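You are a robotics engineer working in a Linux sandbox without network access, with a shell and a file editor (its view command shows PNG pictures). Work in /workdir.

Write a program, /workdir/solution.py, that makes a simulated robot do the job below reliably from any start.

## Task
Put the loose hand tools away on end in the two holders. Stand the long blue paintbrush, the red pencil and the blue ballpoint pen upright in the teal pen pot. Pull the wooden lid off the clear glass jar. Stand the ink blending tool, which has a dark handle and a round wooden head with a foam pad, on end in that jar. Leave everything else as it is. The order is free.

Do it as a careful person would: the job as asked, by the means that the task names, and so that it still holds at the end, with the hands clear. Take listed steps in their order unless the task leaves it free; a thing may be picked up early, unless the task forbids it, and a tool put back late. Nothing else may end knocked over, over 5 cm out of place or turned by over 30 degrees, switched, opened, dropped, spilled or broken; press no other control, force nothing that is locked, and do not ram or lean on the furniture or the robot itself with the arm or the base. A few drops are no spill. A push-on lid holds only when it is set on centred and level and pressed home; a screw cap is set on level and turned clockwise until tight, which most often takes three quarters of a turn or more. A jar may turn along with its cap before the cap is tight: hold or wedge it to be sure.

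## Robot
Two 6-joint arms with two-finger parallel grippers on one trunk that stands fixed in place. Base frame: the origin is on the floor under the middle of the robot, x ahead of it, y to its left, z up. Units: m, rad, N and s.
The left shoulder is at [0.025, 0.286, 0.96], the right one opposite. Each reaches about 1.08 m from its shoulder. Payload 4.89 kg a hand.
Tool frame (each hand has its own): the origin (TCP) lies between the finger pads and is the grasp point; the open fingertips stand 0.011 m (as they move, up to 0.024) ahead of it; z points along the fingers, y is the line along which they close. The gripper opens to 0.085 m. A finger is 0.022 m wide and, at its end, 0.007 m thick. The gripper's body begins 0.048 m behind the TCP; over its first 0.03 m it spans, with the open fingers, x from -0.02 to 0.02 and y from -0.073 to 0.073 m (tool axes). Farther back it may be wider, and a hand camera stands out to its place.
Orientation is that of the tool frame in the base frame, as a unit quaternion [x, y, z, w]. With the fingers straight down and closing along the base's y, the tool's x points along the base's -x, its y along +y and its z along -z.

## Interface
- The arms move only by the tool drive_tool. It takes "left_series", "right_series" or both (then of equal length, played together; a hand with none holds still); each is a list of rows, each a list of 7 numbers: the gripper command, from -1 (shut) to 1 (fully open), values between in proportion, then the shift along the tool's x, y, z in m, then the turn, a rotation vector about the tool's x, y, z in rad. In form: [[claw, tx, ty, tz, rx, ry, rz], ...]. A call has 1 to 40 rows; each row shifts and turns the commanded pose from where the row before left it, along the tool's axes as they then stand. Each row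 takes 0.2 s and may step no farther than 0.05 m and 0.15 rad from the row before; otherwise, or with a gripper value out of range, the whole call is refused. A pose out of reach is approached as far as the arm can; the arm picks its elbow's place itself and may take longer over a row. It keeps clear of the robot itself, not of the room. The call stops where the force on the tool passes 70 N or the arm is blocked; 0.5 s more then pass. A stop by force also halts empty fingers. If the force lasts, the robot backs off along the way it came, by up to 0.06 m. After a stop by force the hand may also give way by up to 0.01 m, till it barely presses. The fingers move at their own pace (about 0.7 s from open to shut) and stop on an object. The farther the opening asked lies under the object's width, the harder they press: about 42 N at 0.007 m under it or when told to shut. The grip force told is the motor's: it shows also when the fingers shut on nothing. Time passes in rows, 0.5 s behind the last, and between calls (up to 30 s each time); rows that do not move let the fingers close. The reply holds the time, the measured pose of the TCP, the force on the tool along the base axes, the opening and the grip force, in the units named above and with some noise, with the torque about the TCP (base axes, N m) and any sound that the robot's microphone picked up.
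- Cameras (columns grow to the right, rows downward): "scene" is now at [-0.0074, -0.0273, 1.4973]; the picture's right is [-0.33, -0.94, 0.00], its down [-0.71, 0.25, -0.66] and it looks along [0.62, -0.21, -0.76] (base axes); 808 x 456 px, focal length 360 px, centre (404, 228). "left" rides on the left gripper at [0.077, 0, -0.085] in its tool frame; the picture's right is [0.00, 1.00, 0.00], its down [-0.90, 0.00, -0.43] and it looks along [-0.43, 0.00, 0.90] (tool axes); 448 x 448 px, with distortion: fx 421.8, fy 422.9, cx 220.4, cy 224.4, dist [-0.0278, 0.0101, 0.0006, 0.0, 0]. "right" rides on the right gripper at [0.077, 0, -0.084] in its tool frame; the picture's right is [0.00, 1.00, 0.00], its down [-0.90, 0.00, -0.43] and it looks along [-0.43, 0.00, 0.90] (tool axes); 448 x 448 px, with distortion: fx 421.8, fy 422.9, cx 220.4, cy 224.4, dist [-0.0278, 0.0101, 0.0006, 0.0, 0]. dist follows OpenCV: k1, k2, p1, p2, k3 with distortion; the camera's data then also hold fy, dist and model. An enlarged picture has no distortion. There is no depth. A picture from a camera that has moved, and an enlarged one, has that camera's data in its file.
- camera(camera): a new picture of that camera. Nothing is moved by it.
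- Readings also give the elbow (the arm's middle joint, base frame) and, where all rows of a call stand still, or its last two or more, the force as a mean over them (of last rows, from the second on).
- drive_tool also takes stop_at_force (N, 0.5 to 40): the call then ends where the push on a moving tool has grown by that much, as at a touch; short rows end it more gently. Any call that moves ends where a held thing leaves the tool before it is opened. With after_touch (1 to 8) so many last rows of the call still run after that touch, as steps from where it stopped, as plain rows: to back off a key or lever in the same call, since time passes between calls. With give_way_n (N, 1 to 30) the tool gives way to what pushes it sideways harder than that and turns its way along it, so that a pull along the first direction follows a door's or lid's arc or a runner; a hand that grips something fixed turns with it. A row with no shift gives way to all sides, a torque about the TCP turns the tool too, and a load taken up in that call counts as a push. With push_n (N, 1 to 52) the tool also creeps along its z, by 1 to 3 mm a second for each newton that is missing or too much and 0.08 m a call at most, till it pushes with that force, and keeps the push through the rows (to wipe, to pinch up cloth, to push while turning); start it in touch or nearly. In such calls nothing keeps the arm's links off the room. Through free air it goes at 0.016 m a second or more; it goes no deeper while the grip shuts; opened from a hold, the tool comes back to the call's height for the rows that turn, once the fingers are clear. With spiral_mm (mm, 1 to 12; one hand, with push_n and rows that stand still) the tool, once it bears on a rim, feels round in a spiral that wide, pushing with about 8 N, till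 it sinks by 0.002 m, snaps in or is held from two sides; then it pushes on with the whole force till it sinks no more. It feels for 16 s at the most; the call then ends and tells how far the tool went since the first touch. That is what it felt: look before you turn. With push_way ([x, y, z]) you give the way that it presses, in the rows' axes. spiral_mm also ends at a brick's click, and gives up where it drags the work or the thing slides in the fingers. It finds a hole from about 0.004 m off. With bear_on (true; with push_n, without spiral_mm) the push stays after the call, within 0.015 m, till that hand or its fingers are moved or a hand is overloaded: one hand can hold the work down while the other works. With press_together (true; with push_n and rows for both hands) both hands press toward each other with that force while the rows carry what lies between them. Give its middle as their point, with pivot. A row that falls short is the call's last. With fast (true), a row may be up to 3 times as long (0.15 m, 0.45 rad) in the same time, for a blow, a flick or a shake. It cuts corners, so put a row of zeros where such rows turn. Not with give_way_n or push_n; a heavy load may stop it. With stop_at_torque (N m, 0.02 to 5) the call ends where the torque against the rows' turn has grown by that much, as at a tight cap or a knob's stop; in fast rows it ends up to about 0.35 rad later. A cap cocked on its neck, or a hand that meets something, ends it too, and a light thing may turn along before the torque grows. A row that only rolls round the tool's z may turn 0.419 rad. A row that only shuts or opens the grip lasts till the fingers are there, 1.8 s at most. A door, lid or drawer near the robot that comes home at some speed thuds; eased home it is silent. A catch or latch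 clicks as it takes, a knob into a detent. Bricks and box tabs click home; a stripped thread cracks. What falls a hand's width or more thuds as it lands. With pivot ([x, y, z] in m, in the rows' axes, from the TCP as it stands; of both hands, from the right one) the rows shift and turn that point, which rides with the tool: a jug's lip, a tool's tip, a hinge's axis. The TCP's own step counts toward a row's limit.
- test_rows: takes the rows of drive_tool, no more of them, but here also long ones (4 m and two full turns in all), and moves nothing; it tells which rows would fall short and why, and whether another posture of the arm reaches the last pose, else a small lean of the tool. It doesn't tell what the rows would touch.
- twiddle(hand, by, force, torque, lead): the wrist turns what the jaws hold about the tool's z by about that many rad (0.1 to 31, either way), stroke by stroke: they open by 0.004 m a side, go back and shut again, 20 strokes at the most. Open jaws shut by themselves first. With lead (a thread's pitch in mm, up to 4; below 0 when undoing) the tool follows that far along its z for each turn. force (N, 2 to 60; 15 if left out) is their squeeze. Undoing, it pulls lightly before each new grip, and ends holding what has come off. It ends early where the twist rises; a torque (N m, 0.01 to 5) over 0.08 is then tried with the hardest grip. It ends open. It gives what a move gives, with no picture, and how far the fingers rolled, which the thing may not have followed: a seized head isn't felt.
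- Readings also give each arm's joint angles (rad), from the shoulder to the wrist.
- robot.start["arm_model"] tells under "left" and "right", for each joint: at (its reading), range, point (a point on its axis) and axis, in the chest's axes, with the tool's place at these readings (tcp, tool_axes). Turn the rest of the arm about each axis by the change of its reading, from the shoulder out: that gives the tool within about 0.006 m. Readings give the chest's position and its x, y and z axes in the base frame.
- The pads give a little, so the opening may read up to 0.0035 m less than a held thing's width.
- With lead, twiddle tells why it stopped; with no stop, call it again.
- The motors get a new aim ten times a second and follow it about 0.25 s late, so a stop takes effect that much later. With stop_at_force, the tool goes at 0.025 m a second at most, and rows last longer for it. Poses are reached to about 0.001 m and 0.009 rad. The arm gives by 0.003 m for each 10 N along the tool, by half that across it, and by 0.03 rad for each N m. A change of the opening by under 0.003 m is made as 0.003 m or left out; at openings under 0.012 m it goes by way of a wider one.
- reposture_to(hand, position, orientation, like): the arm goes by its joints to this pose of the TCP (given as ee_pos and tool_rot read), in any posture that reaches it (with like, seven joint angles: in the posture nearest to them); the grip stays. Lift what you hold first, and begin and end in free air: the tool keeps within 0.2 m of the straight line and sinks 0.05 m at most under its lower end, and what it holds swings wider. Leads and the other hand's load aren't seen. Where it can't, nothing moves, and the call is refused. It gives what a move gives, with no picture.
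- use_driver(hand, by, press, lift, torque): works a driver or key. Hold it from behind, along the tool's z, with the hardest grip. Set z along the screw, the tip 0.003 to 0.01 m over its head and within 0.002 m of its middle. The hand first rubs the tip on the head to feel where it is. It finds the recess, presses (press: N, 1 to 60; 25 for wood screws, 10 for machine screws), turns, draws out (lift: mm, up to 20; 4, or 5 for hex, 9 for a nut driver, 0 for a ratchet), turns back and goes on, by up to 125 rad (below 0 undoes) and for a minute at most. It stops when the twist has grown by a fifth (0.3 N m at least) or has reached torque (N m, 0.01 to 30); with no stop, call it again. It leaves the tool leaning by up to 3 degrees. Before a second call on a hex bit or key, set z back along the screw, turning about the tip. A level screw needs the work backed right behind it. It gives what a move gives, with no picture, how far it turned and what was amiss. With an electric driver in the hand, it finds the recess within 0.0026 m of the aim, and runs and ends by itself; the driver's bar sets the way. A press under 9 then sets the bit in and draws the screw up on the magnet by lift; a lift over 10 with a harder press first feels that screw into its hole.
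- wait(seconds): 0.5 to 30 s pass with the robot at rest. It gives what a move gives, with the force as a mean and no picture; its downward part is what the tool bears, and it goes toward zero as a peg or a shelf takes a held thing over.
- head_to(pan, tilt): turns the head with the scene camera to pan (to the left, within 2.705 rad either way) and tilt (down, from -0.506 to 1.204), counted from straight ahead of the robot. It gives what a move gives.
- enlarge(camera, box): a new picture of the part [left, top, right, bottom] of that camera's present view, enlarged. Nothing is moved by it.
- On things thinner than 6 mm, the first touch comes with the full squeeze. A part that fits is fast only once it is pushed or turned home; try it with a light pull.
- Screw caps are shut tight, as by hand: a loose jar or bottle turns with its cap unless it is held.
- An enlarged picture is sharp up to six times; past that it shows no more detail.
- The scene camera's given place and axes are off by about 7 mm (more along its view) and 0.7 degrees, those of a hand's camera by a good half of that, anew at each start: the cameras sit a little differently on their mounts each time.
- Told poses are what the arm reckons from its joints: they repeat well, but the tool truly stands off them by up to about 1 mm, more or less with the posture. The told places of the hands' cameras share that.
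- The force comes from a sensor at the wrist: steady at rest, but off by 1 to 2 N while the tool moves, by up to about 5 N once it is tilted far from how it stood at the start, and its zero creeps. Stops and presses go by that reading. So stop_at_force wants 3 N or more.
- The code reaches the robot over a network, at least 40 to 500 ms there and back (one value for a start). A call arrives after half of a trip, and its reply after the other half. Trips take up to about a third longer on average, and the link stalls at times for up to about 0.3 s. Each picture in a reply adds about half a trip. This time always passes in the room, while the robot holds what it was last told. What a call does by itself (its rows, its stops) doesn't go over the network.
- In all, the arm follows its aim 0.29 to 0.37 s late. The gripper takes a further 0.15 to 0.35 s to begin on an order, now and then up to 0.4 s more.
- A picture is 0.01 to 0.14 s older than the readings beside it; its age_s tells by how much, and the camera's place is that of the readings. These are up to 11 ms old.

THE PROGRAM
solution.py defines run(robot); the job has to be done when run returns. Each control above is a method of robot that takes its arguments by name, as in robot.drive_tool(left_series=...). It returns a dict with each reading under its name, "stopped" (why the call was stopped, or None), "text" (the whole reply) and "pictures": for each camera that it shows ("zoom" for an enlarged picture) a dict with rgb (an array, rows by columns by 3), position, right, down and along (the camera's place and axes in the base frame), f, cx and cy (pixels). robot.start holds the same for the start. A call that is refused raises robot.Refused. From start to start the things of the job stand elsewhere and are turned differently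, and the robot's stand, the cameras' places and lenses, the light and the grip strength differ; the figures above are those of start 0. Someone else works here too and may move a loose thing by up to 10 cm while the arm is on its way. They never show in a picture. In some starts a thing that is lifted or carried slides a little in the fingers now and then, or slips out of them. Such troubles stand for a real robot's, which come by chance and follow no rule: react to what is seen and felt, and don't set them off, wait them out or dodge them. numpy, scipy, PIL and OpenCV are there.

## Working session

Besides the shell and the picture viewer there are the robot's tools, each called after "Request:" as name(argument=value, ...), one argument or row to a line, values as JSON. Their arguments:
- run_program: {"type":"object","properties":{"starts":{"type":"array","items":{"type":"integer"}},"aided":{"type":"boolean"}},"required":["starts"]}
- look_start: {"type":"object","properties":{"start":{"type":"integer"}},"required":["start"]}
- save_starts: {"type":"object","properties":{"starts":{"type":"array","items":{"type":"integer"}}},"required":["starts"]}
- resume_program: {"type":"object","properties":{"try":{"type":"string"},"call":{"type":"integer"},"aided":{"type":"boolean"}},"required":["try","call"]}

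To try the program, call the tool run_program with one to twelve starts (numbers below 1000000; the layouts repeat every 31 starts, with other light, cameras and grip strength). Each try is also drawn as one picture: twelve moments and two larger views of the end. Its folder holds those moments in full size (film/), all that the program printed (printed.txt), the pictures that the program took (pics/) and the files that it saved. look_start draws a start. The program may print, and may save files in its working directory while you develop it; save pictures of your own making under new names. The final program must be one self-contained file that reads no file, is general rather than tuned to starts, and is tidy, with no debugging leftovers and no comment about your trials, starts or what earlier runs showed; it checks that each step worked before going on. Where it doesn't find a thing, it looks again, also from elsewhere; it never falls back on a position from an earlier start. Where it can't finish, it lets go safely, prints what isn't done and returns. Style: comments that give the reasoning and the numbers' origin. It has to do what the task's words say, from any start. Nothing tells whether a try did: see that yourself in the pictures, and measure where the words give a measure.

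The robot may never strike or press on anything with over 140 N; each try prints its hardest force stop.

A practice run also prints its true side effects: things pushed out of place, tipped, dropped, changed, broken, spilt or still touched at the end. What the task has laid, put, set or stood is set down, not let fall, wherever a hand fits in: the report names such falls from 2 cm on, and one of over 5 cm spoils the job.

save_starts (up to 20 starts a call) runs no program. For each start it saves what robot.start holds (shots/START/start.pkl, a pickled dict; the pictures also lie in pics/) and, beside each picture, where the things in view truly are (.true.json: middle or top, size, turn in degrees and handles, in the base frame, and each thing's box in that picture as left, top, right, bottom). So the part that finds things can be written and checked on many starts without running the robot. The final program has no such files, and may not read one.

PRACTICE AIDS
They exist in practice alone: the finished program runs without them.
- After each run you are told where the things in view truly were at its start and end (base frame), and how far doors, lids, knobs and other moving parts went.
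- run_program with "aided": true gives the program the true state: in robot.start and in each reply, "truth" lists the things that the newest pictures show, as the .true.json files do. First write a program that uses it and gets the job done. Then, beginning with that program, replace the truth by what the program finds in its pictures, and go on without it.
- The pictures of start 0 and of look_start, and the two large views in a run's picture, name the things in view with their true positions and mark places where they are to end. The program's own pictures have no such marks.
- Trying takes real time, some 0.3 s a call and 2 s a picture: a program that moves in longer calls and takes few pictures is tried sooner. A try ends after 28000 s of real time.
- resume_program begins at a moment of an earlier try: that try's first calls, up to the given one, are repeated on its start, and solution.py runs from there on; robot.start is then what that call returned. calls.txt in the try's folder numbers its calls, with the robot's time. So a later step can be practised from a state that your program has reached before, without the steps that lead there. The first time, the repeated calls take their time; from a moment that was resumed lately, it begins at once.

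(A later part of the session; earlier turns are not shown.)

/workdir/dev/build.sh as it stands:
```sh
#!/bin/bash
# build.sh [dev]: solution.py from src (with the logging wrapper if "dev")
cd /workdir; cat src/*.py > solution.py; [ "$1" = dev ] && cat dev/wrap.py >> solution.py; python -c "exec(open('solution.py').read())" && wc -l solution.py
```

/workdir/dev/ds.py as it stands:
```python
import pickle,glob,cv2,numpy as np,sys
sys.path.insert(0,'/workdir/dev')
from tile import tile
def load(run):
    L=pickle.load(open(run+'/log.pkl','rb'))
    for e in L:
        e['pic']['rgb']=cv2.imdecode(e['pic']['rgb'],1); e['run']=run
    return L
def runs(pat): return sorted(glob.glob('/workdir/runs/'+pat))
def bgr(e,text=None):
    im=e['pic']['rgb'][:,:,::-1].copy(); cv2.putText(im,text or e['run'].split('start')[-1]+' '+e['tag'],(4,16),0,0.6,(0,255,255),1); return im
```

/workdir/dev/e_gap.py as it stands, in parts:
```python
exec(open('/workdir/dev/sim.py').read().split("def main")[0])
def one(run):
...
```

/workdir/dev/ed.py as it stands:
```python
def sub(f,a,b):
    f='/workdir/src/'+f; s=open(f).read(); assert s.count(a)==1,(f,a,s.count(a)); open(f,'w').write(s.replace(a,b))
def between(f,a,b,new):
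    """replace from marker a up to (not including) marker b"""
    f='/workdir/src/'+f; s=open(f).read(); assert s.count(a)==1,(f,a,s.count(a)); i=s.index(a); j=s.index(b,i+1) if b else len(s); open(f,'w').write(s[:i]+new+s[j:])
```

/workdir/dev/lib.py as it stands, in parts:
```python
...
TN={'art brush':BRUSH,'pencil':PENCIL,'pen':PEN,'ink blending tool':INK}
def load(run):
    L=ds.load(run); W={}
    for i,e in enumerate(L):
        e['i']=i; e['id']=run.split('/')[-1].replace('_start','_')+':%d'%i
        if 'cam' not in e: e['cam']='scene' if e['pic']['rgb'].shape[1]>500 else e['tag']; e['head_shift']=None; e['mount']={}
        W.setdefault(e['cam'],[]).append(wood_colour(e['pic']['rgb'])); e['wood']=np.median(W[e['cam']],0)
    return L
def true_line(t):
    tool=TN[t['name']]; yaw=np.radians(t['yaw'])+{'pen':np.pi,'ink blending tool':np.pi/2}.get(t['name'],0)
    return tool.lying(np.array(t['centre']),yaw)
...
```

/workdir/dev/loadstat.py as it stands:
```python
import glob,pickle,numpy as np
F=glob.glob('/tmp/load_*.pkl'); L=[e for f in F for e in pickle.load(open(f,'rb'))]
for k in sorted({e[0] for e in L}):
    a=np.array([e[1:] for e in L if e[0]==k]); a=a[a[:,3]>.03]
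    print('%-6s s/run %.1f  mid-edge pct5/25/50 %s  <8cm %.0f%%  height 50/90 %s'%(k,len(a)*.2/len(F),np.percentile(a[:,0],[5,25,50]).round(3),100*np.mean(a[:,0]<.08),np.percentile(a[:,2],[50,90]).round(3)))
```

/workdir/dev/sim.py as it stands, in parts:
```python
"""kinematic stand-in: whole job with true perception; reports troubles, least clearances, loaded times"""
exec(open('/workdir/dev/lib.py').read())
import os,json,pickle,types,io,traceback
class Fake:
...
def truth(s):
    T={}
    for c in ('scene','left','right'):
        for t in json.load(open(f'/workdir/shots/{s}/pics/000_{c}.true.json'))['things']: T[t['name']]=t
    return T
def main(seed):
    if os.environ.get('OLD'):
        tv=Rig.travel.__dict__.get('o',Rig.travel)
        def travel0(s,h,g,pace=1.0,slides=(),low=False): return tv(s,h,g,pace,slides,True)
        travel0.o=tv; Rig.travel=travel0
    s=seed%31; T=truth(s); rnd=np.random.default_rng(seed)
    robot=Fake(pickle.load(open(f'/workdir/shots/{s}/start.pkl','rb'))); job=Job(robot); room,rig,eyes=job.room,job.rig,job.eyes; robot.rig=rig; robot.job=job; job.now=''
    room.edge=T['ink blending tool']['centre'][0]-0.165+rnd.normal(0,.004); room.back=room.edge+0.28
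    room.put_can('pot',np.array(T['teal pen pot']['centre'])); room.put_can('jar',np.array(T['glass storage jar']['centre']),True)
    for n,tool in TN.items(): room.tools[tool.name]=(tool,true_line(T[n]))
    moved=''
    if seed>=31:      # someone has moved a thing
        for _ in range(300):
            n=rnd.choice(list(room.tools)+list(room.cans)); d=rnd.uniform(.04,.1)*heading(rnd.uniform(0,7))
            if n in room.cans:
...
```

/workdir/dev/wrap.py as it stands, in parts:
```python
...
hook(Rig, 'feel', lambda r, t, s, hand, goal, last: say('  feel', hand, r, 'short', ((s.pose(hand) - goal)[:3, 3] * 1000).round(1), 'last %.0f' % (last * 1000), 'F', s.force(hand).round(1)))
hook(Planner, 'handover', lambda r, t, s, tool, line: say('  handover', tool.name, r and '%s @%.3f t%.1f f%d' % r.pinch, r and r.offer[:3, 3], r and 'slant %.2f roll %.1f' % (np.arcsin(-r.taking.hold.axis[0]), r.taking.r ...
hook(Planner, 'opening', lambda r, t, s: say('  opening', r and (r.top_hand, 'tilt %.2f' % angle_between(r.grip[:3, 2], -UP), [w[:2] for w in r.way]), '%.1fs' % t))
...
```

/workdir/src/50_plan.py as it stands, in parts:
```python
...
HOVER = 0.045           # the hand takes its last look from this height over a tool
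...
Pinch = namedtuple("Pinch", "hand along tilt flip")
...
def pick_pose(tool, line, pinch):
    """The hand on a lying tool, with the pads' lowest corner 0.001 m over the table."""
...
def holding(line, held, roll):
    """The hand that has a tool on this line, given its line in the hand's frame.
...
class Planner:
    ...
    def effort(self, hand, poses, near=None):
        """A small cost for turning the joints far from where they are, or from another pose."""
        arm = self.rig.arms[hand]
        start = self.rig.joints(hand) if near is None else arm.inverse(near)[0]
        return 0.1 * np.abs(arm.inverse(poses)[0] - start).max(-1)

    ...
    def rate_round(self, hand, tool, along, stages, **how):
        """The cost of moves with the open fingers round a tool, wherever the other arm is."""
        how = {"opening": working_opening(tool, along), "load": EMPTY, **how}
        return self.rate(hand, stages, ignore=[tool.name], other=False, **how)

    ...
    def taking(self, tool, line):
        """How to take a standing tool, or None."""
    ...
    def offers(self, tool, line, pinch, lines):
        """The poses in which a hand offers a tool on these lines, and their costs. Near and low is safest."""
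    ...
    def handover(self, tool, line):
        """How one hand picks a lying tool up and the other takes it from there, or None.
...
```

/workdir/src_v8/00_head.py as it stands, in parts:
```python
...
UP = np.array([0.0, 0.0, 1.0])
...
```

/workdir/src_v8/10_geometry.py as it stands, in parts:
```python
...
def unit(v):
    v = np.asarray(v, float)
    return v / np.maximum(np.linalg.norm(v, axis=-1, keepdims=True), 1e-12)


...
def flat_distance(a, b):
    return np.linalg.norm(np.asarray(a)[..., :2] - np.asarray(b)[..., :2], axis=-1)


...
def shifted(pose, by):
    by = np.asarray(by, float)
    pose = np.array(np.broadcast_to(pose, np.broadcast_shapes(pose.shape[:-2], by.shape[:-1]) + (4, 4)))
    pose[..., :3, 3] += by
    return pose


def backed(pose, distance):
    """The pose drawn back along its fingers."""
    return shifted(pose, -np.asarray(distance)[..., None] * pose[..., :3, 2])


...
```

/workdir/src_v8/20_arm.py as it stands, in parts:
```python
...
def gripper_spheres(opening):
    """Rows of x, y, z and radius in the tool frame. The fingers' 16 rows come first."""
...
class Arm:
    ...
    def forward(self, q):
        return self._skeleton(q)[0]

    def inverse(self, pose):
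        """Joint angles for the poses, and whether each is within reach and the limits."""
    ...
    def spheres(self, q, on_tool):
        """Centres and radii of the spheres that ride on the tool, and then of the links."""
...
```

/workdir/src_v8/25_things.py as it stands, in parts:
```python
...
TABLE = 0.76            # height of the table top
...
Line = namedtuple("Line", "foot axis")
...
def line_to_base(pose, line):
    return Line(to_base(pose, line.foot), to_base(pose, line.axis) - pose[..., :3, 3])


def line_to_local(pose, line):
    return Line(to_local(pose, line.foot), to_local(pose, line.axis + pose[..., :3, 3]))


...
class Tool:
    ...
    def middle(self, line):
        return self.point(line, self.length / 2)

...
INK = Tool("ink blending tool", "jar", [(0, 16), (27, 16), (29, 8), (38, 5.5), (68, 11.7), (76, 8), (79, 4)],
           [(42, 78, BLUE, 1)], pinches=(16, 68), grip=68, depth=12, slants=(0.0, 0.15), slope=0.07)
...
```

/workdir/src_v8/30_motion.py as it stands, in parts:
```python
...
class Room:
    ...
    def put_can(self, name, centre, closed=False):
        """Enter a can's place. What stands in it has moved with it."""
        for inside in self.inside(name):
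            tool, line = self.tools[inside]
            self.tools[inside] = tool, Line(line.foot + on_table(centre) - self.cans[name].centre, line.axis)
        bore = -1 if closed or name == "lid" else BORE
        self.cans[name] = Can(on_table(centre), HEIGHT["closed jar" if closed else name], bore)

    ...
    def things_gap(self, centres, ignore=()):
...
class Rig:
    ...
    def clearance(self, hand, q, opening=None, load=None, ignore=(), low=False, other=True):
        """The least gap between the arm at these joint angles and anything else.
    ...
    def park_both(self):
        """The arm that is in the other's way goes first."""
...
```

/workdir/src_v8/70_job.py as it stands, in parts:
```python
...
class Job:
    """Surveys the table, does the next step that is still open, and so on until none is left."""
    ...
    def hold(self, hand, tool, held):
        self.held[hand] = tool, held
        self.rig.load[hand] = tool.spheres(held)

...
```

```bash
cd /workdir/dev; python - <<'E'
import glob,pickle,numpy as np
for s in range(31):
    L=pickle.load(open('/tmp/load_%d.pkl'%s,'rb')); o=''
    for k in ('penP','pencP','painP'):
        a=np.array([e[1:] for e in L if e[0]==k])
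        o+='  %s n%3d hmax %.2f edge0 %.2f min %.2f end %.2f |'%(k,len(a),a[:,2].max(),a[0,0],a[:,0].min(),a[-1,0])
    print(s,o)
E
```

```text
0   penP n 21 hmax 0.06 edge0 0.10 min 0.10 end 0.15 |  pencP n 16 hmax 0.04 edge0 0.08 min 0.08 end 0.15 |  painP n 11 hmax 0.04 edge0 0.18 min 0.15 end 0.15 |
1   penP n 19 hmax 0.04 edge0 0.21 min 0.15 end 0.15 |  pencP n 16 hmax 0.04 edge0 0.21 min 0.15 end 0.15 |  painP n 10 hmax 0.04 edge0 0.12 min 0.12 end 0.15 |
2   penP n 41 hmax 0.08 edge0 0.12 min 0.11 end 0.15 |  pencP n 14 hmax 0.08 edge0 0.07 min 0.07 end 0.15 |  painP n 10 hmax 0.04 edge0 0.17 min 0.15 end 0.15 |
3   penP n 32 hmax 0.04 edge0 0.21 min 0.15 end 0.15 |  pencP n 17 hmax 0.04 edge0 0.04 min 0.04 end 0.15 |  painP n 10 hmax 0.04 edge0 0.23 min 0.20 end 0.20 |
4   penP n 28 hmax 0.09 edge0 0.18 min 0.15 end 0.15 |  pencP n 20 hmax 0.06 edge0 0.06 min 0.06 end 0.15 |  painP n 32 hmax 0.08 edge0 0.16 min 0.15 end 0.15 |
5   penP n 19 hmax 0.06 edge0 0.04 min 0.04 end 0.15 |  pencP n 13 hmax 0.04 edge0 0.08 min 0.08 end 0.15 |  painP n 17 hmax 0.14 edge0 0.23 min 0.20 end 0.20 |
6   penP n 33 hmax 0.04 edge0 0.12 min 0.12 end 0.15 |  pencP n 18 hmax 0.04 edge0 0.05 min 0.05 end 0.15 |  painP n 16 hmax 0.04 edge0 0.07 min 0.07 end 0.15 |
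7   penP n 24 hmax 0.07 edge0 0.15 min 0.14 end 0.15 |  pencP n 25 hmax 0.04 edge0 0.16 min 0.15 end 0.15 |  painP n 16 hmax 0.09 edge0 0.13 min 0.13 end 0.15 |
8   penP n 16 hmax 0.04 edge0 0.17 min 0.15 end 0.15 |  pencP n 15 hmax 0.07 edge0 0.11 min 0.11 end 0.15 |  painP n 35 hmax 0.04 edge0 0.23 min 0.20 end 0.20 |
9   penP n 19 hmax 0.07 edge0 0.10 min 0.10 end 0.15 |  pencP n 16 hmax 0.04 edge0 0.06 min 0.06 end 0.15 |  painP n 11 hmax 0.04 edge0 0.26 min 0.20 end 0.20 |
10   penP n 22 hmax 0.09 edge0 0.05 min 0.05 end 0.15 |  pencP n 36 hmax 0.09 edge0 0.20 min 0.15 end 0.15 |  painP n 13 hmax 0.04 edge0 0.03 min 0.03 end 0.15 |
11   penP n 48 hmax 0.28 edge0 0.03 min 0.03 end 0.15 |  pencP n 14 hmax 0.04 edge0 0.06 min 0.06 end 0.15 |  painP n 13 hmax 0.04 edge0 0.19 min 0.15 end 0.15 |
12   penP n 21 hmax 0.04 edge0 0.13 min 0.13 end 0.15 |  pencP n 30 hmax 0.20 edge0 0.01 min 0.01 end 0.20 |  painP n 15 hmax 0.04 edge0 0.21 min 0.20 end 0.20 |
13   penP n 14 hmax 0.04 edge0 0.18 min 0.15 end 0.15 |  pencP n 27 hmax 0.08 edge0 0.18 min 0.15 end 0.15 |  painP n 35 hmax 0.04 edge0 0.12 min 0.12 end 0.15 |
14   penP n 19 hmax 0.06 edge0 0.14 min 0.13 end 0.15 |  pencP n 42 hmax 0.04 edge0 0.09 min 0.09 end 0.15 |  painP n 20 hmax 0.04 edge0 0.18 min 0.15 end 0.15 |
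15   penP n 19 hmax 0.06 edge0 0.09 min 0.09 end 0.15 |  pencP n 17 hmax 0.04 edge0 0.11 min 0.11 end 0.15 |  painP n 10 hmax 0.04 edge0 0.16 min 0.15 end 0.15 |
16   penP n 23 hmax 0.14 edge0 0.06 min 0.06 end 0.15 |  pencP n 15 hmax 0.04 edge0 0.25 min 0.20 end 0.20 |  painP n 18 hmax 0.04 edge0 0.06 min 0.06 end 0.15 |
17   penP n 16 hmax 0.08 edge0 0.04 min 0.04 end 0.15 |  pencP n 14 hmax 0.04 edge0 0.05 min 0.05 end 0.15 |  painP n 29 hmax 0.04 edge0 0.22 min 0.20 end 0.20 |
18   penP n 19 hmax 0.15 edge0 0.17 min 0.15 end 0.15 |  pencP n 14 hmax 0.04 edge0 0.09 min 0.09 end 0.15 |  painP n 10 hmax 0.04 edge0 0.18 min 0.18 end 0.20 |
19   penP n 22 hmax 0.04 edge0 0.20 min 0.15 end 0.15 |  pencP n 14 hmax 0.04 edge0 0.08 min 0.08 end 0.15 |  painP n 22 hmax 0.08 edge0 0.23 min 0.20 end 0.20 |
20   penP n 26 hmax 0.14 edge0 0.06 min 0.06 end 0.15 |  pencP n 17 hmax 0.04 edge0 0.06 min 0.06 end 0.15 |  painP n 10 hmax 0.04 edge0 0.18 min 0.18 end 0.20 |
21   penP n 27 hmax 0.08 edge0 0.18 min 0.15 end 0.15 |  pencP n 14 hmax 0.04 edge0 0.10 min 0.10 end 0.15 |  painP n 13 hmax 0.04 edge0 0.20 min 0.15 end 0.15 |
22   penP n 20 hmax 0.07 edge0 0.04 min 0.04 end 0.15 |  pencP n 19 hmax 0.08 edge0 0.05 min 0.05 end 0.15 |  painP n 24 hmax 0.04 edge0 0.21 min 0.20 end 0.20 |
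23   penP n 17 hmax 0.09 edge0 0.05 min 0.05 end 0.15 |  pencP n 14 hmax 0.04 edge0 0.07 min 0.07 end 0.15 |  painP n 28 hmax 0.04 edge0 0.23 min 0.20 end 0.20 |
24   penP n 25 hmax 0.07 edge0 0.13 min 0.13 end 0.15 |  pencP n 14 hmax 0.04 edge0 0.07 min 0.07 end 0.15 |  painP n 11 hmax 0.04 edge0 0.26 min 0.20 end 0.20 |
25   penP n 33 hmax 0.04 edge0 0.06 min 0.06 end 0.15 |  pencP n 17 hmax 0.04 edge0 0.06 min 0.06 end 0.15 |  painP n 10 hmax 0.04 edge0 0.16 min 0.15 end 0.15 |
26   penP n 46 hmax 0.04 edge0 0.11 min 0.11 end 0.15 |  pencP n 24 hmax 0.04 edge0 0.07 min 0.07 end 0.15 |  painP n 11 hmax 0.04 edge0 0.24 min 0.20 end 0.20 |
27   penP n 25 hmax 0.07 edge0 0.07 min 0.07 end 0.15 |  pencP n 15 hmax 0.04 edge0 0.03 min 0.03 end 0.15 |  painP n 14 hmax 0.08 edge0 0.25 min 0.20 end 0.20 |
28   penP n 15 hmax 0.04 edge0 0.14 min 0.14 end 0.15 |  pencP n 32 hmax 0.04 edge0 0.07 min 0.07 end 0.15 |  painP n 44 hmax 0.08 edge0 0.24 min 0.20 end 0.20 |
29   penP n 38 hmax 0.14 edge0 0.07 min 0.07 end 0.15 |  pencP n 14 hmax 0.04 edge0 0.06 min 0.06 end 0.15 |  painP n 11 hmax 0.04 edge0 0.21 min 0.15 end 0.15 |
30   penP n 26 hmax 0.04 edge0 0.16 min 0.10 end 0.10 |  pencP n 14 hmax 0.04 edge0 0.10 min 0.10 end 0.15 |  painP n 10 hmax 0.04 edge0 0.22 min 0.20 end 0.20 |
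```

```bash
cd /workdir/dev; python - <<'E'
import glob,pickle,numpy as np
np.set_printoptions(precision=3,suppress=True,linewidth=200)
for s,k in ((11,'penP'),(12,'pencP'),(18,'penP'),(16,'penP'),(5,'painP')):
    L=pickle.load(open('/tmp/load_%d.pkl'%s,'rb'))
    a=np.array([e[1:] for e in L if e[0]==k]); print(s,k); print(a[::2].T)
E
python - <<'E'
import json
for s in (11,12,18):
    T={}
    for c in ('scene','left','right'):
        for t in json.load(open(f'/workdir/shots/{s}/pics/000_{c}.true.json'))['things']: T[t['name']]=t
    print(s,[(n,[round(x,2) for x in T[n]['centre'][:2]],round(T[n]['yaw'])) for n in ('pen','pencil','art brush','teal pen pot','glass storage jar','ink blending tool')])
E
```

```text
11 penP
[[ 0.034  0.034  0.034  0.036  0.046  0.051  0.05   0.042  0.044  0.068  0.09   0.109  0.125  0.138  0.148  0.155  0.157  0.157  0.153  0.156  0.163  0.164  0.16   0.152]
 [-0.004 -0.004 -0.004 -0.002  0.008  0.013  0.012  0.004  0.003  0.02   0.035  0.05   0.063  0.074  0.084  0.093  0.099  0.104  0.107  0.114  0.12   0.121  0.117  0.109]
 [ 0.007  0.02   0.033  0.042  0.086  0.138  0.191  0.243  0.273  0.27   0.267  0.265  0.264  0.264  0.265  0.267  0.269  0.273  0.278  0.249  0.196  0.144  0.091  0.047]
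 [ 0.211  0.211  0.211  0.21   0.202  0.199  0.2    0.205  0.202  0.177  0.152  0.129  0.109  0.092  0.083  0.083  0.094  0.112  0.135  0.144  0.144  0.144  0.144  0.145]]
12 pencP
[[0.009 0.009 0.009 0.01  0.014 0.014 0.009 0.05  0.091 0.13  0.167 0.2   0.205 0.205 0.201]
 [0.009 0.009 0.009 0.01  0.014 0.014 0.009 0.05  0.091 0.13  0.166 0.2   0.205 0.205 0.201]
 [0.006 0.019 0.032 0.042 0.086 0.14  0.192 0.192 0.191 0.192 0.195 0.197 0.145 0.092 0.047]
 [0.163 0.163 0.163 0.163 0.164 0.164 0.163 0.121 0.085 0.069 0.083 0.117 0.121 0.121 0.117]]
18 penP
[[0.173 0.173 0.173 0.173 0.176 0.176 0.172 0.167 0.157 0.15 ]
 [0.115 0.115 0.115 0.116 0.122 0.125 0.124 0.125 0.121 0.117]
 [0.007 0.02  0.033 0.041 0.075 0.114 0.153 0.137 0.108 0.095]
 [0.499 0.499 0.499 0.494 0.468 0.436 0.404 0.363 0.319 0.297]]
16 penP
[[0.061 0.061 0.061 0.062 0.064 0.065 0.094 0.119 0.14  0.151 0.152 0.15 ]
 [0.049 0.049 0.049 0.05  0.052 0.052 0.075 0.094 0.11  0.119 0.119 0.117]
 [0.007 0.02  0.033 0.043 0.088 0.135 0.135 0.136 0.138 0.119 0.066 0.04 ]
 [0.167 0.167 0.167 0.166 0.165 0.161 0.105 0.059 0.056 0.081 0.081 0.081]]
5 painP
[[0.226 0.226 0.226 0.226 0.226 0.22  0.209 0.2   0.2  ]
 [0.218 0.218 0.218 0.219 0.218 0.216 0.208 0.2   0.2  ]
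 [0.007 0.02  0.032 0.042 0.085 0.105 0.13  0.121 0.094]
 [0.286 0.286 0.286 0.286 0.286 0.282 0.277 0.274 0.273]]
11 [('pen', [0.61, -0.36], 122), ('pencil', [0.64, -0.03], 145), ('art brush', [0.77, 0.01], 88), ('teal pen pot', [0.74, -0.18], -2), ('glass storage jar', [0.73, -0.41], -25), ('ink blending tool', [0.74, 0.26], -90)]
12 [('pen', [0.75, -0.34], -6), ('pencil', [0.64, 0.25], 90), ('art brush', [0.84, 0.17], -60), ('teal pen pot', [0.71, 0.02], 169), ('glass storage jar', [0.77, -0.12], -157), ('ink blending tool', [0.79, 0.36], -90)]
18 [('pen', [0.75, -0.59], -144), ('pencil', [0.67, 0.12], -96), ('art brush', [0.76, 0.11], 95), ('teal pen pot', [0.77, -0.14], -82), ('glass storage jar', [0.8, -0.43], -117), ('ink blending tool', [0.74, 0.26], -90)]
```

```bash
cd /workdir; export OMP_NUM_THREADS=1 OPENBLAS_NUM_THREADS=1; python - <<'E' && cd dev && cat > /tmp/per.py <<'E2'
exec(open('dev/ed.py').read())
between('50_plan.py','    def offers(self','    def handover(self','''    def offers(self, tool, line, pinch, lines):
        """The poses in which a hand offers a tool on these lines, and their costs.

        A pinched tool may slip and roll on, so near, low and away from the table's edge is safest.
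        """
        pick, middles, arm = pick_pose(tool, line, pinch), tool.middle(lines), self.rig.arms[pinch.hand]
        held = line_to_local(pick, line)
        poses = holding(lines, held, np.pi * (pinch.flip < 0))
        cost = self.rate_round(pinch.hand, tool, pinch.along, [backed(poses, HOVER), poses])
        # If something is in the direct way, the tool has to be carried over it.
        usable = np.isfinite(cost)
        q = np.linspace(arm.inverse(shifted(pick, HOVER * UP))[0], arm.inverse(poses[usable])[0], 5)[1:-1]
        gap = self.rig.clearance(pinch.hand, q, 2 * tool.girth, tool.spheres(held), [tool.name], other=False)
        cost[usable] += gap.min(0) < self.rig.MARGIN
        way = 1.5 * flat_distance(middles, tool.middle(line)) + 2.5 * self.effort(pinch.hand, poses, pick)
        brink = np.clip(1 - (middles[:, 0] - self.room.edge) / 0.13, 0, 1)
        return poses, cost + way + 4 * (middles[:, 2] - TABLE) + 1.5 * brink

''')
E
import glob,pickle,numpy as np,sys
for s in sorted(int(f[10:-4]) for f in glob.glob('/tmp/load_*.pkl')):
    L=pickle.load(open('/tmp/load_%d.pkl'%s,'rb')); o=''
    for k in ('penP','pencP','painP','ink P'):
        a=np.array([e[1:] for e in L if e[0]==k])
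        o+=' %s n%3d h %.2f end %.2f |'%(k,len(a),a[:,2].max(),a[-1,0])
    print(s,o)
E2
rm -f /tmp/load_*.pkl && LOAD=1 python sim.py r 0 31 | cut -c1-150 | grep -E "\[|Trace|\|\||stand|pull| 0 " ; python loadstat.py; python /tmp/per.py
```

```text
  0        t582 cpu35 guard9 lay_lid:2 pick:2 grasp:26 take:2 insert:8  
ink    s/run 6.4  mid-edge pct5/25/50 [0.132 0.164 0.203]  <8cm 1%  height 50/90 [0.151 0.19 ]
ink P  s/run 6.5  mid-edge pct5/25/50 [0.15  0.156 0.162]  <8cm 0%  height 50/90 [0.043 0.051]
lid    s/run 5.7  mid-edge pct5/25/50 [0.08 0.08 0.12]  <8cm 10%  height 50/90 [0.108 0.149]
pain   s/run 9.1  mid-edge pct5/25/50 [0.074 0.154 0.208]  <8cm 6%  height 50/90 [0.14  0.217]
painP  s/run 3.4  mid-edge pct5/25/50 [0.089 0.152 0.183]  <8cm 4%  height 50/90 [0.036 0.073]
pen    s/run 5.4  mid-edge pct5/25/50 [0.102 0.151 0.165]  <8cm 0%  height 50/90 [0.245 0.326]
penP   s/run 4.7  mid-edge pct5/25/50 [0.045 0.098 0.133]  <8cm 19%  height 50/90 [0.035 0.067]
penc   s/run 6.9  mid-edge pct5/25/50 [0.093 0.151 0.163]  <8cm 3%  height 50/90 [0.255 0.356]
pencP  s/run 3.6  mid-edge pct5/25/50 [0.048 0.076 0.112]  <8cm 27%  height 50/90 [0.033 0.039]
0  penP n 30 h 0.04 end 0.15 | pencP n 16 h 0.04 end 0.15 | painP n 11 h 0.04 end 0.15 | ink P n 29 h 0.05 end 0.15 |
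1  penP n 14 h 0.04 end 0.10 | pencP n 16 h 0.04 end 0.15 | painP n 10 h 0.04 end 0.15 | ink P n 35 h 0.05 end 0.15 |
2  penP n 41 h 0.08 end 0.15 | pencP n 14 h 0.04 end 0.15 | painP n 15 h 0.04 end 0.15 | ink P n 35 h 0.05 end 0.15 |
3  penP n 14 h 0.04 end 0.10 | pencP n 17 h 0.04 end 0.15 | painP n 10 h 0.04 end 0.20 | ink P n 29 h 0.11 end 0.15 |
4  penP n 31 h 0.04 end 0.15 | pencP n 22 h 0.04 end 0.15 | painP n 33 h 0.04 end 0.15 | ink P n 35 h 0.05 end 0.15 |
5  penP n 19 h 0.06 end 0.15 | pencP n 13 h 0.04 end 0.15 | painP n 17 h 0.09 end 0.20 | ink P n 35 h 0.05 end 0.15 |
6  penP n 33 h 0.04 end 0.15 | pencP n 18 h 0.04 end 0.15 | painP n 16 h 0.04 end 0.15 | ink P n 35 h 0.05 end 0.15 |
7  penP n 24 h 0.07 end 0.15 | pencP n 25 h 0.04 end 0.15 | painP n 16 h 0.09 end 0.15 | ink P n 29 h 0.05 end 0.15 |
8  penP n 16 h 0.04 end 0.15 | pencP n 21 h 0.08 end 0.15 | painP n 25 h 0.09 end 0.20 | ink P n 35 h 0.05 end 0.15 |
9  penP n 23 h 0.07 end 0.15 | pencP n 16 h 0.04 end 0.15 | painP n 11 h 0.04 end 0.20 | ink P n 29 h 0.11 end 0.15 |
10  penP n 22 h 0.09 end 0.15 | pencP n 17 h 0.04 end 0.15 | painP n 13 h 0.04 end 0.15 | ink P n 35 h 0.05 end 0.15 |
11  penP n 48 h 0.09 end 0.10 | pencP n 14 h 0.04 end 0.15 | painP n 13 h 0.04 end 0.15 | ink P n 35 h 0.05 end 0.15 |
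12  penP n 21 h 0.04 end 0.15 | pencP n 17 h 0.04 end 0.15 | painP n 15 h 0.04 end 0.20 | ink P n 29 h 0.05 end 0.20 |
13  penP n 14 h 0.04 end 0.15 | pencP n 34 h 0.04 end 0.15 | painP n 35 h 0.04 end 0.15 | ink P n 29 h 0.05 end 0.15 |
14  penP n 14 h 0.09 end 0.20 | pencP n 42 h 0.04 end 0.15 | painP n 20 h 0.04 end 0.15 | ink P n 35 h 0.05 end 0.15 |
15  penP n 15 h 0.04 end 0.15 | pencP n 17 h 0.04 end 0.15 | painP n 10 h 0.04 end 0.15 | ink P n 29 h 0.05 end 0.15 |
16  penP n 14 h 0.09 end 0.15 | pencP n 15 h 0.04 end 0.20 | painP n 18 h 0.04 end 0.15 | ink P n 35 h 0.05 end 0.15 |
17  penP n 18 h 0.08 end 0.15 | pencP n 14 h 0.04 end 0.15 | painP n 23 h 0.09 end 0.15 | ink P n 35 h 0.05 end 0.15 |
18  penP n 24 h 0.10 end 0.10 | pencP n 14 h 0.04 end 0.15 | painP n 10 h 0.04 end 0.20 | ink P n 35 h 0.05 end 0.15 |
19  penP n 22 h 0.04 end 0.15 | pencP n 14 h 0.04 end 0.15 | painP n 22 h 0.08 end 0.20 | ink P n 35 h 0.05 end 0.15 |
20  penP n 15 h 0.11 end 0.10 | pencP n 17 h 0.04 end 0.15 | painP n 10 h 0.04 end 0.20 | ink P n 35 h 0.05 end 0.15 |
21  penP n 27 h 0.08 end 0.15 | pencP n 14 h 0.04 end 0.15 | painP n 13 h 0.04 end 0.15 | ink P n 35 h 0.05 end 0.15 |
22  penP n 20 h 0.07 end 0.15 | pencP n 14 h 0.04 end 0.15 | painP n 23 h 0.09 end 0.15 | ink P n 29 h 0.05 end 0.15 |
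23  penP n 17 h 0.09 end 0.15 | pencP n 14 h 0.04 end 0.15 | painP n 22 h 0.09 end 0.15 | ink P n 35 h 0.05 end 0.15 |
24  penP n 25 h 0.07 end 0.20 | pencP n 14 h 0.04 end 0.15 | painP n 14 h 0.04 end 0.15 | ink P n 29 h 0.05 end 0.15 |
25  penP n 33 h 0.04 end 0.15 | pencP n 17 h 0.04 end 0.15 | painP n 10 h 0.04 end 0.15 | ink P n 29 h 0.05 end 0.15 |
26  penP n 46 h 0.04 end 0.15 | pencP n 24 h 0.04 end 0.15 | painP n 14 h 0.09 end 0.15 | ink P n 35 h 0.05 end 0.15 |
27  penP n 25 h 0.07 end 0.15 | pencP n 15 h 0.04 end 0.15 | painP n 14 h 0.04 end 0.20 | ink P n 35 h 0.05 end 0.15 |
28  penP n 15 h 0.04 end 0.15 | pencP n 32 h 0.04 end 0.15 | painP n 40 h 0.09 end 0.15 | ink P n 29 h 0.05 end 0.15 |
29  penP n 26 h 0.04 end 0.10 | pencP n 14 h 0.04 end 0.15 | painP n 16 h 0.04 end 0.15 | ink P n 29 h 0.05 end 0.15 |
30  penP n 26 h 0.04 end 0.10 | pencP n 14 h 0.04 end 0.15 | painP n 15 h 0.04 end 0.15 | ink P n 29 h 0.11 end 0.15 |
```

```bash
cd /workdir/dev; export OMP_NUM_THREADS=1 OPENBLAS_NUM_THREADS=1; cat > /tmp/plan.py <<'E'
import sys
src=sys.argv[1]
t=open('/workdir/dev/sim.py').read().split("def main")[0].replace("exec(open('/workdir/dev/lib.py').read())","exec(open('/workdir/dev/lib.py').read().replace('/workdir/src/','/workdir/%s/'))"%src)
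exec(t)
for s in (0,1,3,9,12,20,24,30):
    T=truth(s); robot=Fake(pickle.load(open(f'/workdir/shots/{s}/start.pkl','rb'))); job=Job(robot); room,rig=job.room,job.rig; robot.rig=rig; robot.job=job; job.now=''
    room.edge=T['ink blending tool']['centre'][0]-0.165; room.back=room.edge+0.28
    room.put_can('pot',np.array(T['teal pen pot']['centre'])); room.put_can('jar',np.array(T['glass storage jar']['centre']),False)
    for n,tool in TN.items(): room.tools[tool.name]=(tool,true_line(T[n]))
    rig.park_both()
    l=room.tools[INK.name][1]; p=job.planner.handover(INK,l); held=line_to_local(pick_pose(INK,l,p.pinch),l); L=line_to_base(p.offer,held)
    print(s,p.pinch.hand,'%.3f %.1f %d'%p.pinch[1:],'foot',L.foot,'axis',L.axis,'roll %.1f'%p.taking.roll,p.taking.hold.axis)
E
python /tmp/plan.py src_v8; echo; python /tmp/plan.py src
```

```text
0 left 0.016 0.0 1 foot [0.665 0.254 0.811] axis [ 0.348 -0.603  0.717] roll 3.1 [ 0. -0. -1.]
1 left 0.016 0.0 1 foot [0.715 0.254 0.811] axis [ 0.348 -0.603  0.717] roll 1.6 [-0.149 -0.    -0.989]
3 left 0.016 0.0 1 foot [0.715 0.254 0.811] axis [ 0.348 -0.603  0.717] roll 1.6 [-0.149 -0.    -0.989]
9 left 0.016 0.0 1 foot [0.715 0.254 0.811] axis [ 0.348 -0.603  0.717] roll 1.6 [-0.149 -0.    -0.989]
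12 left 0.016 0.0 1 foot [0.715 0.254 0.811] axis [ 0.348 -0.603  0.717] roll 1.6 [-0.149 -0.    -0.989]
20 left 0.016 0.0 1 foot [0.665 0.254 0.811] axis [ 0.348 -0.603  0.717] roll 1.6 [ 0. -0. -1.]
24 left 0.016 0.0 1 foot [0.715 0.254 0.811] axis [ 0.348 -0.603  0.717] roll 1.6 [-0.149 -0.    -0.989]
30 left 0.016 0.0 1 foot [0.715 0.254 0.811] axis [ 0.348 -0.603  0.717] roll 1.6 [-0.149 -0.    -0.989]

0 left 0.016 0.0 1 foot [0.729 0.366 0.811] axis [-0.    -0.921  0.389] roll 0.0 [-0.149 -0.    -0.989]
1 left 0.016 0.0 1 foot [0.797 0.362 0.811] axis [-0.461 -0.798  0.389] roll 4.7 [ 0. -0. -1.]
3 left 0.016 0.0 1 foot [0.779 0.316 0.866] axis [-0.    -0.921  0.389] roll 3.1 [ 0.149 -0.    -0.989]
9 left 0.016 0.0 1 foot [0.779 0.316 0.866] axis [-0.    -0.921  0.389] roll 0.0 [-0.149 -0.    -0.989]
12 left 0.016 0.0 1 foot [0.829 0.216 0.811] axis [-0.    -0.921  0.389] roll 0.0 [-0.149 -0.    -0.989]
20 left 0.016 0.0 1 foot [0.747 0.262 0.811] axis [-0.461 -0.798  0.389] roll 4.7 [ 0. -0. -1.]
24 left 0.016 0.0 1 foot [0.829 0.216 0.811] axis [-0.    -0.921  0.389] roll 3.1 [ 0.149 -0.    -0.989]
30 left 0.016 0.0 1 foot [0.779 0.316 0.866] axis [-0.    -0.921  0.389] roll 0.0 [-0.149 -0.    -0.989]
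```

```bash
cd /workdir; export OMP_NUM_THREADS=1 OPENBLAS_NUM_THREADS=1; python - <<'E' && cd dev && python /tmp/plan.py src
exec(open('dev/ed.py').read())
sub('50_plan.py','''arm.inverse(poses[usable])[0], 5)[1:-1]''','''arm.inverse(poses[usable])[0], 5)[1:]''')
sub('50_plan.py','''gap.min(0) < self.rig.MARGIN''','''gap.min(0) < np.minimum(gap[-1], self.rig.MARGIN)''')
E
rm -f /tmp/load_*.pkl && LOAD=1 python sim.py r 0 31 | cut -c1-150 | grep -E "\[|Trace|\|\||stand|pull| 0 " ; python loadstat.py; python /tmp/per.py | awk '{print $1,$6,$14,$22}' | head -0; python /tmp/per.py | grep -E "h 0.(1|2|3)"
```

```text
0 left 0.016 0.0 1 foot [0.729 0.366 0.811] axis [-0.    -0.921  0.389] roll 0.0 [-0.149 -0.    -0.989]
1 left 0.016 0.0 1 foot [0.797 0.362 0.811] axis [-0.461 -0.798  0.389] roll 4.7 [ 0. -0. -1.]
3 left 0.016 0.0 1 foot [0.779 0.316 0.866] axis [-0.    -0.921  0.389] roll 3.1 [ 0.149 -0.    -0.989]
9 left 0.016 0.0 1 foot [0.779 0.316 0.866] axis [-0.    -0.921  0.389] roll 0.0 [-0.149 -0.    -0.989]
12 left 0.016 0.0 1 foot [0.829 0.216 0.811] axis [-0.    -0.921  0.389] roll 0.0 [-0.149 -0.    -0.989]
20 left 0.016 0.0 1 foot [0.747 0.262 0.811] axis [-0.461 -0.798  0.389] roll 4.7 [ 0. -0. -1.]
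24 left 0.016 0.0 1 foot [0.829 0.216 0.811] axis [-0.    -0.921  0.389] roll 3.1 [ 0.149 -0.    -0.989]
30 left 0.016 0.0 1 foot [0.779 0.316 0.866] axis [-0.    -0.921  0.389] roll 0.0 [-0.149 -0.    -0.989]
  0        t582 cpu35 guard9 lay_lid:2 pick:2 grasp:26 take:2 insert:8  
ink    s/run 6.4  mid-edge pct5/25/50 [0.132 0.163 0.202]  <8cm 1%  height 50/90 [0.151 0.19 ]
ink P  s/run 6.5  mid-edge pct5/25/50 [0.15  0.156 0.162]  <8cm 0%  height 50/90 [0.043 0.051]
lid    s/run 5.7  mid-edge pct5/25/50 [0.08 0.08 0.12]  <8cm 10%  height 50/90 [0.108 0.149]
pain   s/run 9.1  mid-edge pct5/25/50 [0.075 0.155 0.207]  <8cm 6%  height 50/90 [0.141 0.216]
painP  s/run 3.4  mid-edge pct5/25/50 [0.089 0.152 0.183]  <8cm 4%  height 50/90 [0.036 0.073]
pen    s/run 5.3  mid-edge pct5/25/50 [0.103 0.151 0.169]  <8cm 0%  height 50/90 [0.243 0.316]
penP   s/run 4.6  mid-edge pct5/25/50 [0.051 0.103 0.136]  <8cm 16%  height 50/90 [0.035 0.068]
penc   s/run 7.0  mid-edge pct5/25/50 [0.097 0.151 0.164]  <8cm 3%  height 50/90 [0.254 0.345]
pencP  s/run 3.7  mid-edge pct5/25/50 [0.048 0.076 0.112]  <8cm 27%  height 50/90 [0.033 0.039]
3  penP n 14 h 0.04 end 0.10 | pencP n 17 h 0.04 end 0.15 | painP n 10 h 0.04 end 0.20 | ink P n 29 h 0.11 end 0.15 |
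9  penP n 23 h 0.07 end 0.15 | pencP n 16 h 0.04 end 0.15 | painP n 11 h 0.04 end 0.20 | ink P n 29 h 0.11 end 0.15 |
11  penP n 29 h 0.13 end 0.15 | pencP n 12 h 0.04 end 0.15 | painP n 13 h 0.04 end 0.15 | ink P n 35 h 0.05 end 0.15 |
18  penP n 24 h 0.10 end 0.10 | pencP n 14 h 0.04 end 0.15 | painP n 10 h 0.04 end 0.20 | ink P n 35 h 0.05 end 0.15 |
20  penP n 15 h 0.11 end 0.10 | pencP n 17 h 0.04 end 0.15 | painP n 10 h 0.04 end 0.20 | ink P n 35 h 0.05 end 0.15 |
30  penP n 26 h 0.04 end 0.10 | pencP n 14 h 0.04 end 0.15 | painP n 15 h 0.04 end 0.15 | ink P n 29 h 0.11 end 0.15 |
```

```bash
cd /workdir/dev; export OMP_NUM_THREADS=1 OPENBLAS_NUM_THREADS=1; sed -e 's/for s in (0,1,3,9,12,20,24,30)/for s in (1,12)/' /tmp/plan.py > /tmp/plan2.py; cat >> /tmp/plan2.py <<'E'
    L=Line(np.array([.765,.254,.811]),unit([0.348,-0.603,0.717])); pinch=Pinch('left',.016,0.,1); pick=pick_pose(INK,l,pinch); held=line_to_local(pick,l); pose=holding(L,held,0); arm=rig.arms['left']
    q=np.linspace(arm.inverse(shifted(pick,HOVER*UP))[0],arm.inverse(pose)[0],9)
    print(rig.clearance('left',q,.032,INK.spheres(held),[INK.name],other=False),rig.clearance('left',q,.032,INK.spheres(held),[INK.name],low=True,other=False),arm.forward(q)[:,2,3])
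E
python /tmp/plan2.py src
```

```text
1 left 0.016 0.0 1 foot [0.797 0.362 0.811] axis [-0.461 -0.798  0.389] roll 4.7 [ 0. -0. -1.]
[0.043 0.032 0.023 0.017 0.015 0.015 0.019 0.026 0.035] [0.069 0.056 0.046 0.04  0.034 0.03  0.029 0.031 0.036] [0.829 0.818 0.81  0.805 0.804 0.806 0.811 0.818 0.828]
12 left 0.016 0.0 1 foot [0.829 0.216 0.811] axis [-0.    -0.921  0.389] roll 0.0 [-0.149 -0.    -0.989]
[0.043 0.032 0.023 0.017 0.015 0.015 0.014 0.02  0.032] [0.07  0.056 0.04  0.027 0.021 0.015 0.014 0.02  0.032] [0.829 0.818 0.81  0.805 0.804 0.806 0.811 0.818 0.828]
```

```bash
cd /workdir; export OMP_NUM_THREADS=1 OPENBLAS_NUM_THREADS=1; python - <<'E' && cd dev && python /tmp/plan.py src
exec(open('dev/ed.py').read())
sub('50_plan.py','''        gap = self.rig.clearance(pinch.hand, q, 2 * tool.girth, tool.spheres(held), [tool.name], other=False)
''','''        centres, radii = arm.spheres(q, np.vstack([tool.spheres(held), gripper_spheres(2 * tool.girth)]))
        gap = np.min(self.room.things_gap(centres, [tool.name]) - radii, -1)
''')
E
rm -f /tmp/load_*.pkl && LOAD=1 python sim.py r 0 31 | cut -c1-150 | grep -E "\[|Trace|\|\||stand|pull| 0 " ; python loadstat.py; python /tmp/per.py | grep -E "h 0.(1|2|3)"
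```

```text
0 left 0.016 0.0 1 foot [0.715 0.254 0.811] axis [ 0.348 -0.603  0.717] roll 1.6 [-0.149 -0.    -0.989]
1 left 0.016 0.0 1 foot [0.797 0.362 0.811] axis [-0.461 -0.798  0.389] roll 4.7 [ 0. -0. -1.]
3 left 0.016 0.0 1 foot [0.765 0.154 0.811] axis [ 0.348 -0.603  0.717] roll 1.6 [-0.149 -0.    -0.989]
9 left 0.016 0.0 1 foot [0.765 0.154 0.811] axis [ 0.348 -0.603  0.717] roll 1.6 [-0.149 -0.    -0.989]
12 left 0.016 0.0 1 foot [0.779 0.308 0.811] axis [-0.    -0.697  0.717] roll 0.0 [ 0. -0. -1.]
20 left 0.016 0.0 1 foot [0.715 0.254 0.811] axis [ 0.348 -0.603  0.717] roll 1.6 [-0.149 -0.    -0.989]
24 left 0.016 0.0 1 foot [0.765 0.154 0.811] axis [ 0.348 -0.603  0.717] roll 1.6 [-0.149 -0.    -0.989]
30 left 0.016 0.0 1 foot [0.765 0.204 0.811] axis [ 0.348 -0.603  0.717] roll 1.6 [-0.149 -0.    -0.989]
Still running in the background as job /tmp/bash_jobs.1000/157aecbdf5ea (pid 11991).
```

```bash
J=/tmp/bash_jobs.1000/157aecbdf5ea; ls $J; cat $J/rc 2>/dev/null; cat $J/stdout | tail -25; cat $J/stderr | tail -5; pgrep -af sim.py; cd /workdir; diff -r src_v8 src
```

```text
pid
rc
stderr
stdout
waiter
0
0 left 0.016 0.0 1 foot [0.715 0.254 0.811] axis [ 0.348 -0.603  0.717] roll 1.6 [-0.149 -0.    -0.989]
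1 left 0.016 0.0 1 foot [0.797 0.362 0.811] axis [-0.461 -0.798  0.389] roll 4.7 [ 0. -0. -1.]
3 left 0.016 0.0 1 foot [0.765 0.154 0.811] axis [ 0.348 -0.603  0.717] roll 1.6 [-0.149 -0.    -0.989]
9 left 0.016 0.0 1 foot [0.765 0.154 0.811] axis [ 0.348 -0.603  0.717] roll 1.6 [-0.149 -0.    -0.989]
12 left 0.016 0.0 1 foot [0.779 0.308 0.811] axis [-0.    -0.697  0.717] roll 0.0 [ 0. -0. -1.]
20 left 0.016 0.0 1 foot [0.715 0.254 0.811] axis [ 0.348 -0.603  0.717] roll 1.6 [-0.149 -0.    -0.989]
24 left 0.016 0.0 1 foot [0.765 0.154 0.811] axis [ 0.348 -0.603  0.717] roll 1.6 [-0.149 -0.    -0.989]
30 left 0.016 0.0 1 foot [0.765 0.204 0.811] axis [ 0.348 -0.603  0.717] roll 1.6 [-0.149 -0.    -0.989]
  0        t580 cpu51 guard9 lay_lid:2 pick:2 grasp:21 take:2 insert:2  
ink    s/run 5.4  mid-edge pct5/25/50 [0.122 0.152 0.182]  <8cm 1%  height 50/90 [0.153 0.198]
ink P  s/run 5.9  mid-edge pct5/25/50 [0.148 0.154 0.163]  <8cm 0%  height 50/90 [0.046 0.067]
lid    s/run 5.7  mid-edge pct5/25/50 [0.08 0.08 0.12]  <8cm 10%  height 50/90 [0.108 0.149]
pain   s/run 9.6  mid-edge pct5/25/50 [0.075 0.167 0.211]  <8cm 6%  height 50/90 [0.142 0.215]
painP  s/run 3.5  mid-edge pct5/25/50 [0.091 0.157 0.201]  <8cm 4%  height 50/90 [0.036 0.059]
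pen    s/run 5.1  mid-edge pct5/25/50 [0.104 0.151 0.165]  <8cm 0%  height 50/90 [0.24  0.312]
penP   s/run 4.7  mid-edge pct5/25/50 [0.052 0.103 0.139]  <8cm 15%  height 50/90 [0.035 0.066]
penc   s/run 7.2  mid-edge pct5/25/50 [0.091 0.151 0.164]  <8cm 3%  height 50/90 [0.26  0.364]
pencP  s/run 3.7  mid-edge pct5/25/50 [0.048 0.078 0.114]  <8cm 27%  height 50/90 [0.034 0.044]
11  penP n 29 h 0.13 end 0.15 | pencP n 12 h 0.04 end 0.15 | painP n 13 h 0.04 end 0.15 | ink P n 25 h 0.07 end 0.15 |
18  penP n 24 h 0.10 end 0.10 | pencP n 14 h 0.04 end 0.15 | painP n 10 h 0.04 end 0.20 | ink P n 31 h 0.08 end 0.15 |
20  penP n 15 h 0.11 end 0.10 | pencP n 17 h 0.04 end 0.15 | painP n 10 h 0.04 end 0.20 | ink P n 25 h 0.07 end 0.15 |
diff -r src_v8/50_plan.py src/50_plan.py
232,234c232,245
<         """The poses in which a hand offers a tool on these lines, and their costs. Near and low is safest."""
<         pick, middles = pick_pose(tool, line, pinch), tool.middle(lines)
<         poses = holding(lines, line_to_local(pick, line), np.pi * (pinch.flip < 0))
---
>         """The poses in which a hand offers a tool on these lines, and their costs.
> 
>         A pinched tool may slip and roll on, so near, low and away from the table's edge is safest.
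>         """
>         pick, middles, arm = pick_pose(tool, line, pinch), tool.middle(lines), self.rig.arms[pinch.hand]
>         held = line_to_local(pick, line)
>         poses = holding(lines, held, np.pi * (pinch.flip < 0))
>         cost = self.rate_round(pinch.hand, tool, pinch.along, [backed(poses, HOVER), poses])
>         # If something is in the direct way, the tool has to be carried over it.
>         usable = np.isfinite(cost)
>         q = np.linspace(arm.inverse(shifted(pick, HOVER * UP))[0], arm.inverse(poses[usable])[0], 5)[1:]
>         centres, radii = arm.spheres(q, np.vstack([tool.spheres(held), gripper_spheres(2 * tool.girth)]))
>         gap = np.min(self.room.things_gap(centres, [tool.name]) - radii, -1)
>         cost[usable] += gap.min(0) < np.minimum(gap[-1], self.rig.MARGIN)
236,237c247,248
<         return poses, (self.rate_round(pinch.hand, tool, pinch.along, [backed(poses, HOVER), poses])
<                        + way + 4 * (middles[:, 2] - TABLE))
---
>         brink = np.clip(1 - (middles[:, 0] - self.room.edge) / 0.13, 0, 1)
>         return poses, cost + way + 4 * (middles[:, 2] - TABLE) + 1.5 * brink
```

```bash
cd /workdir
dev/build.sh dev; awk 'length>110' src/*.py | wc -l
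```

```text
2350 solution.py
0
```

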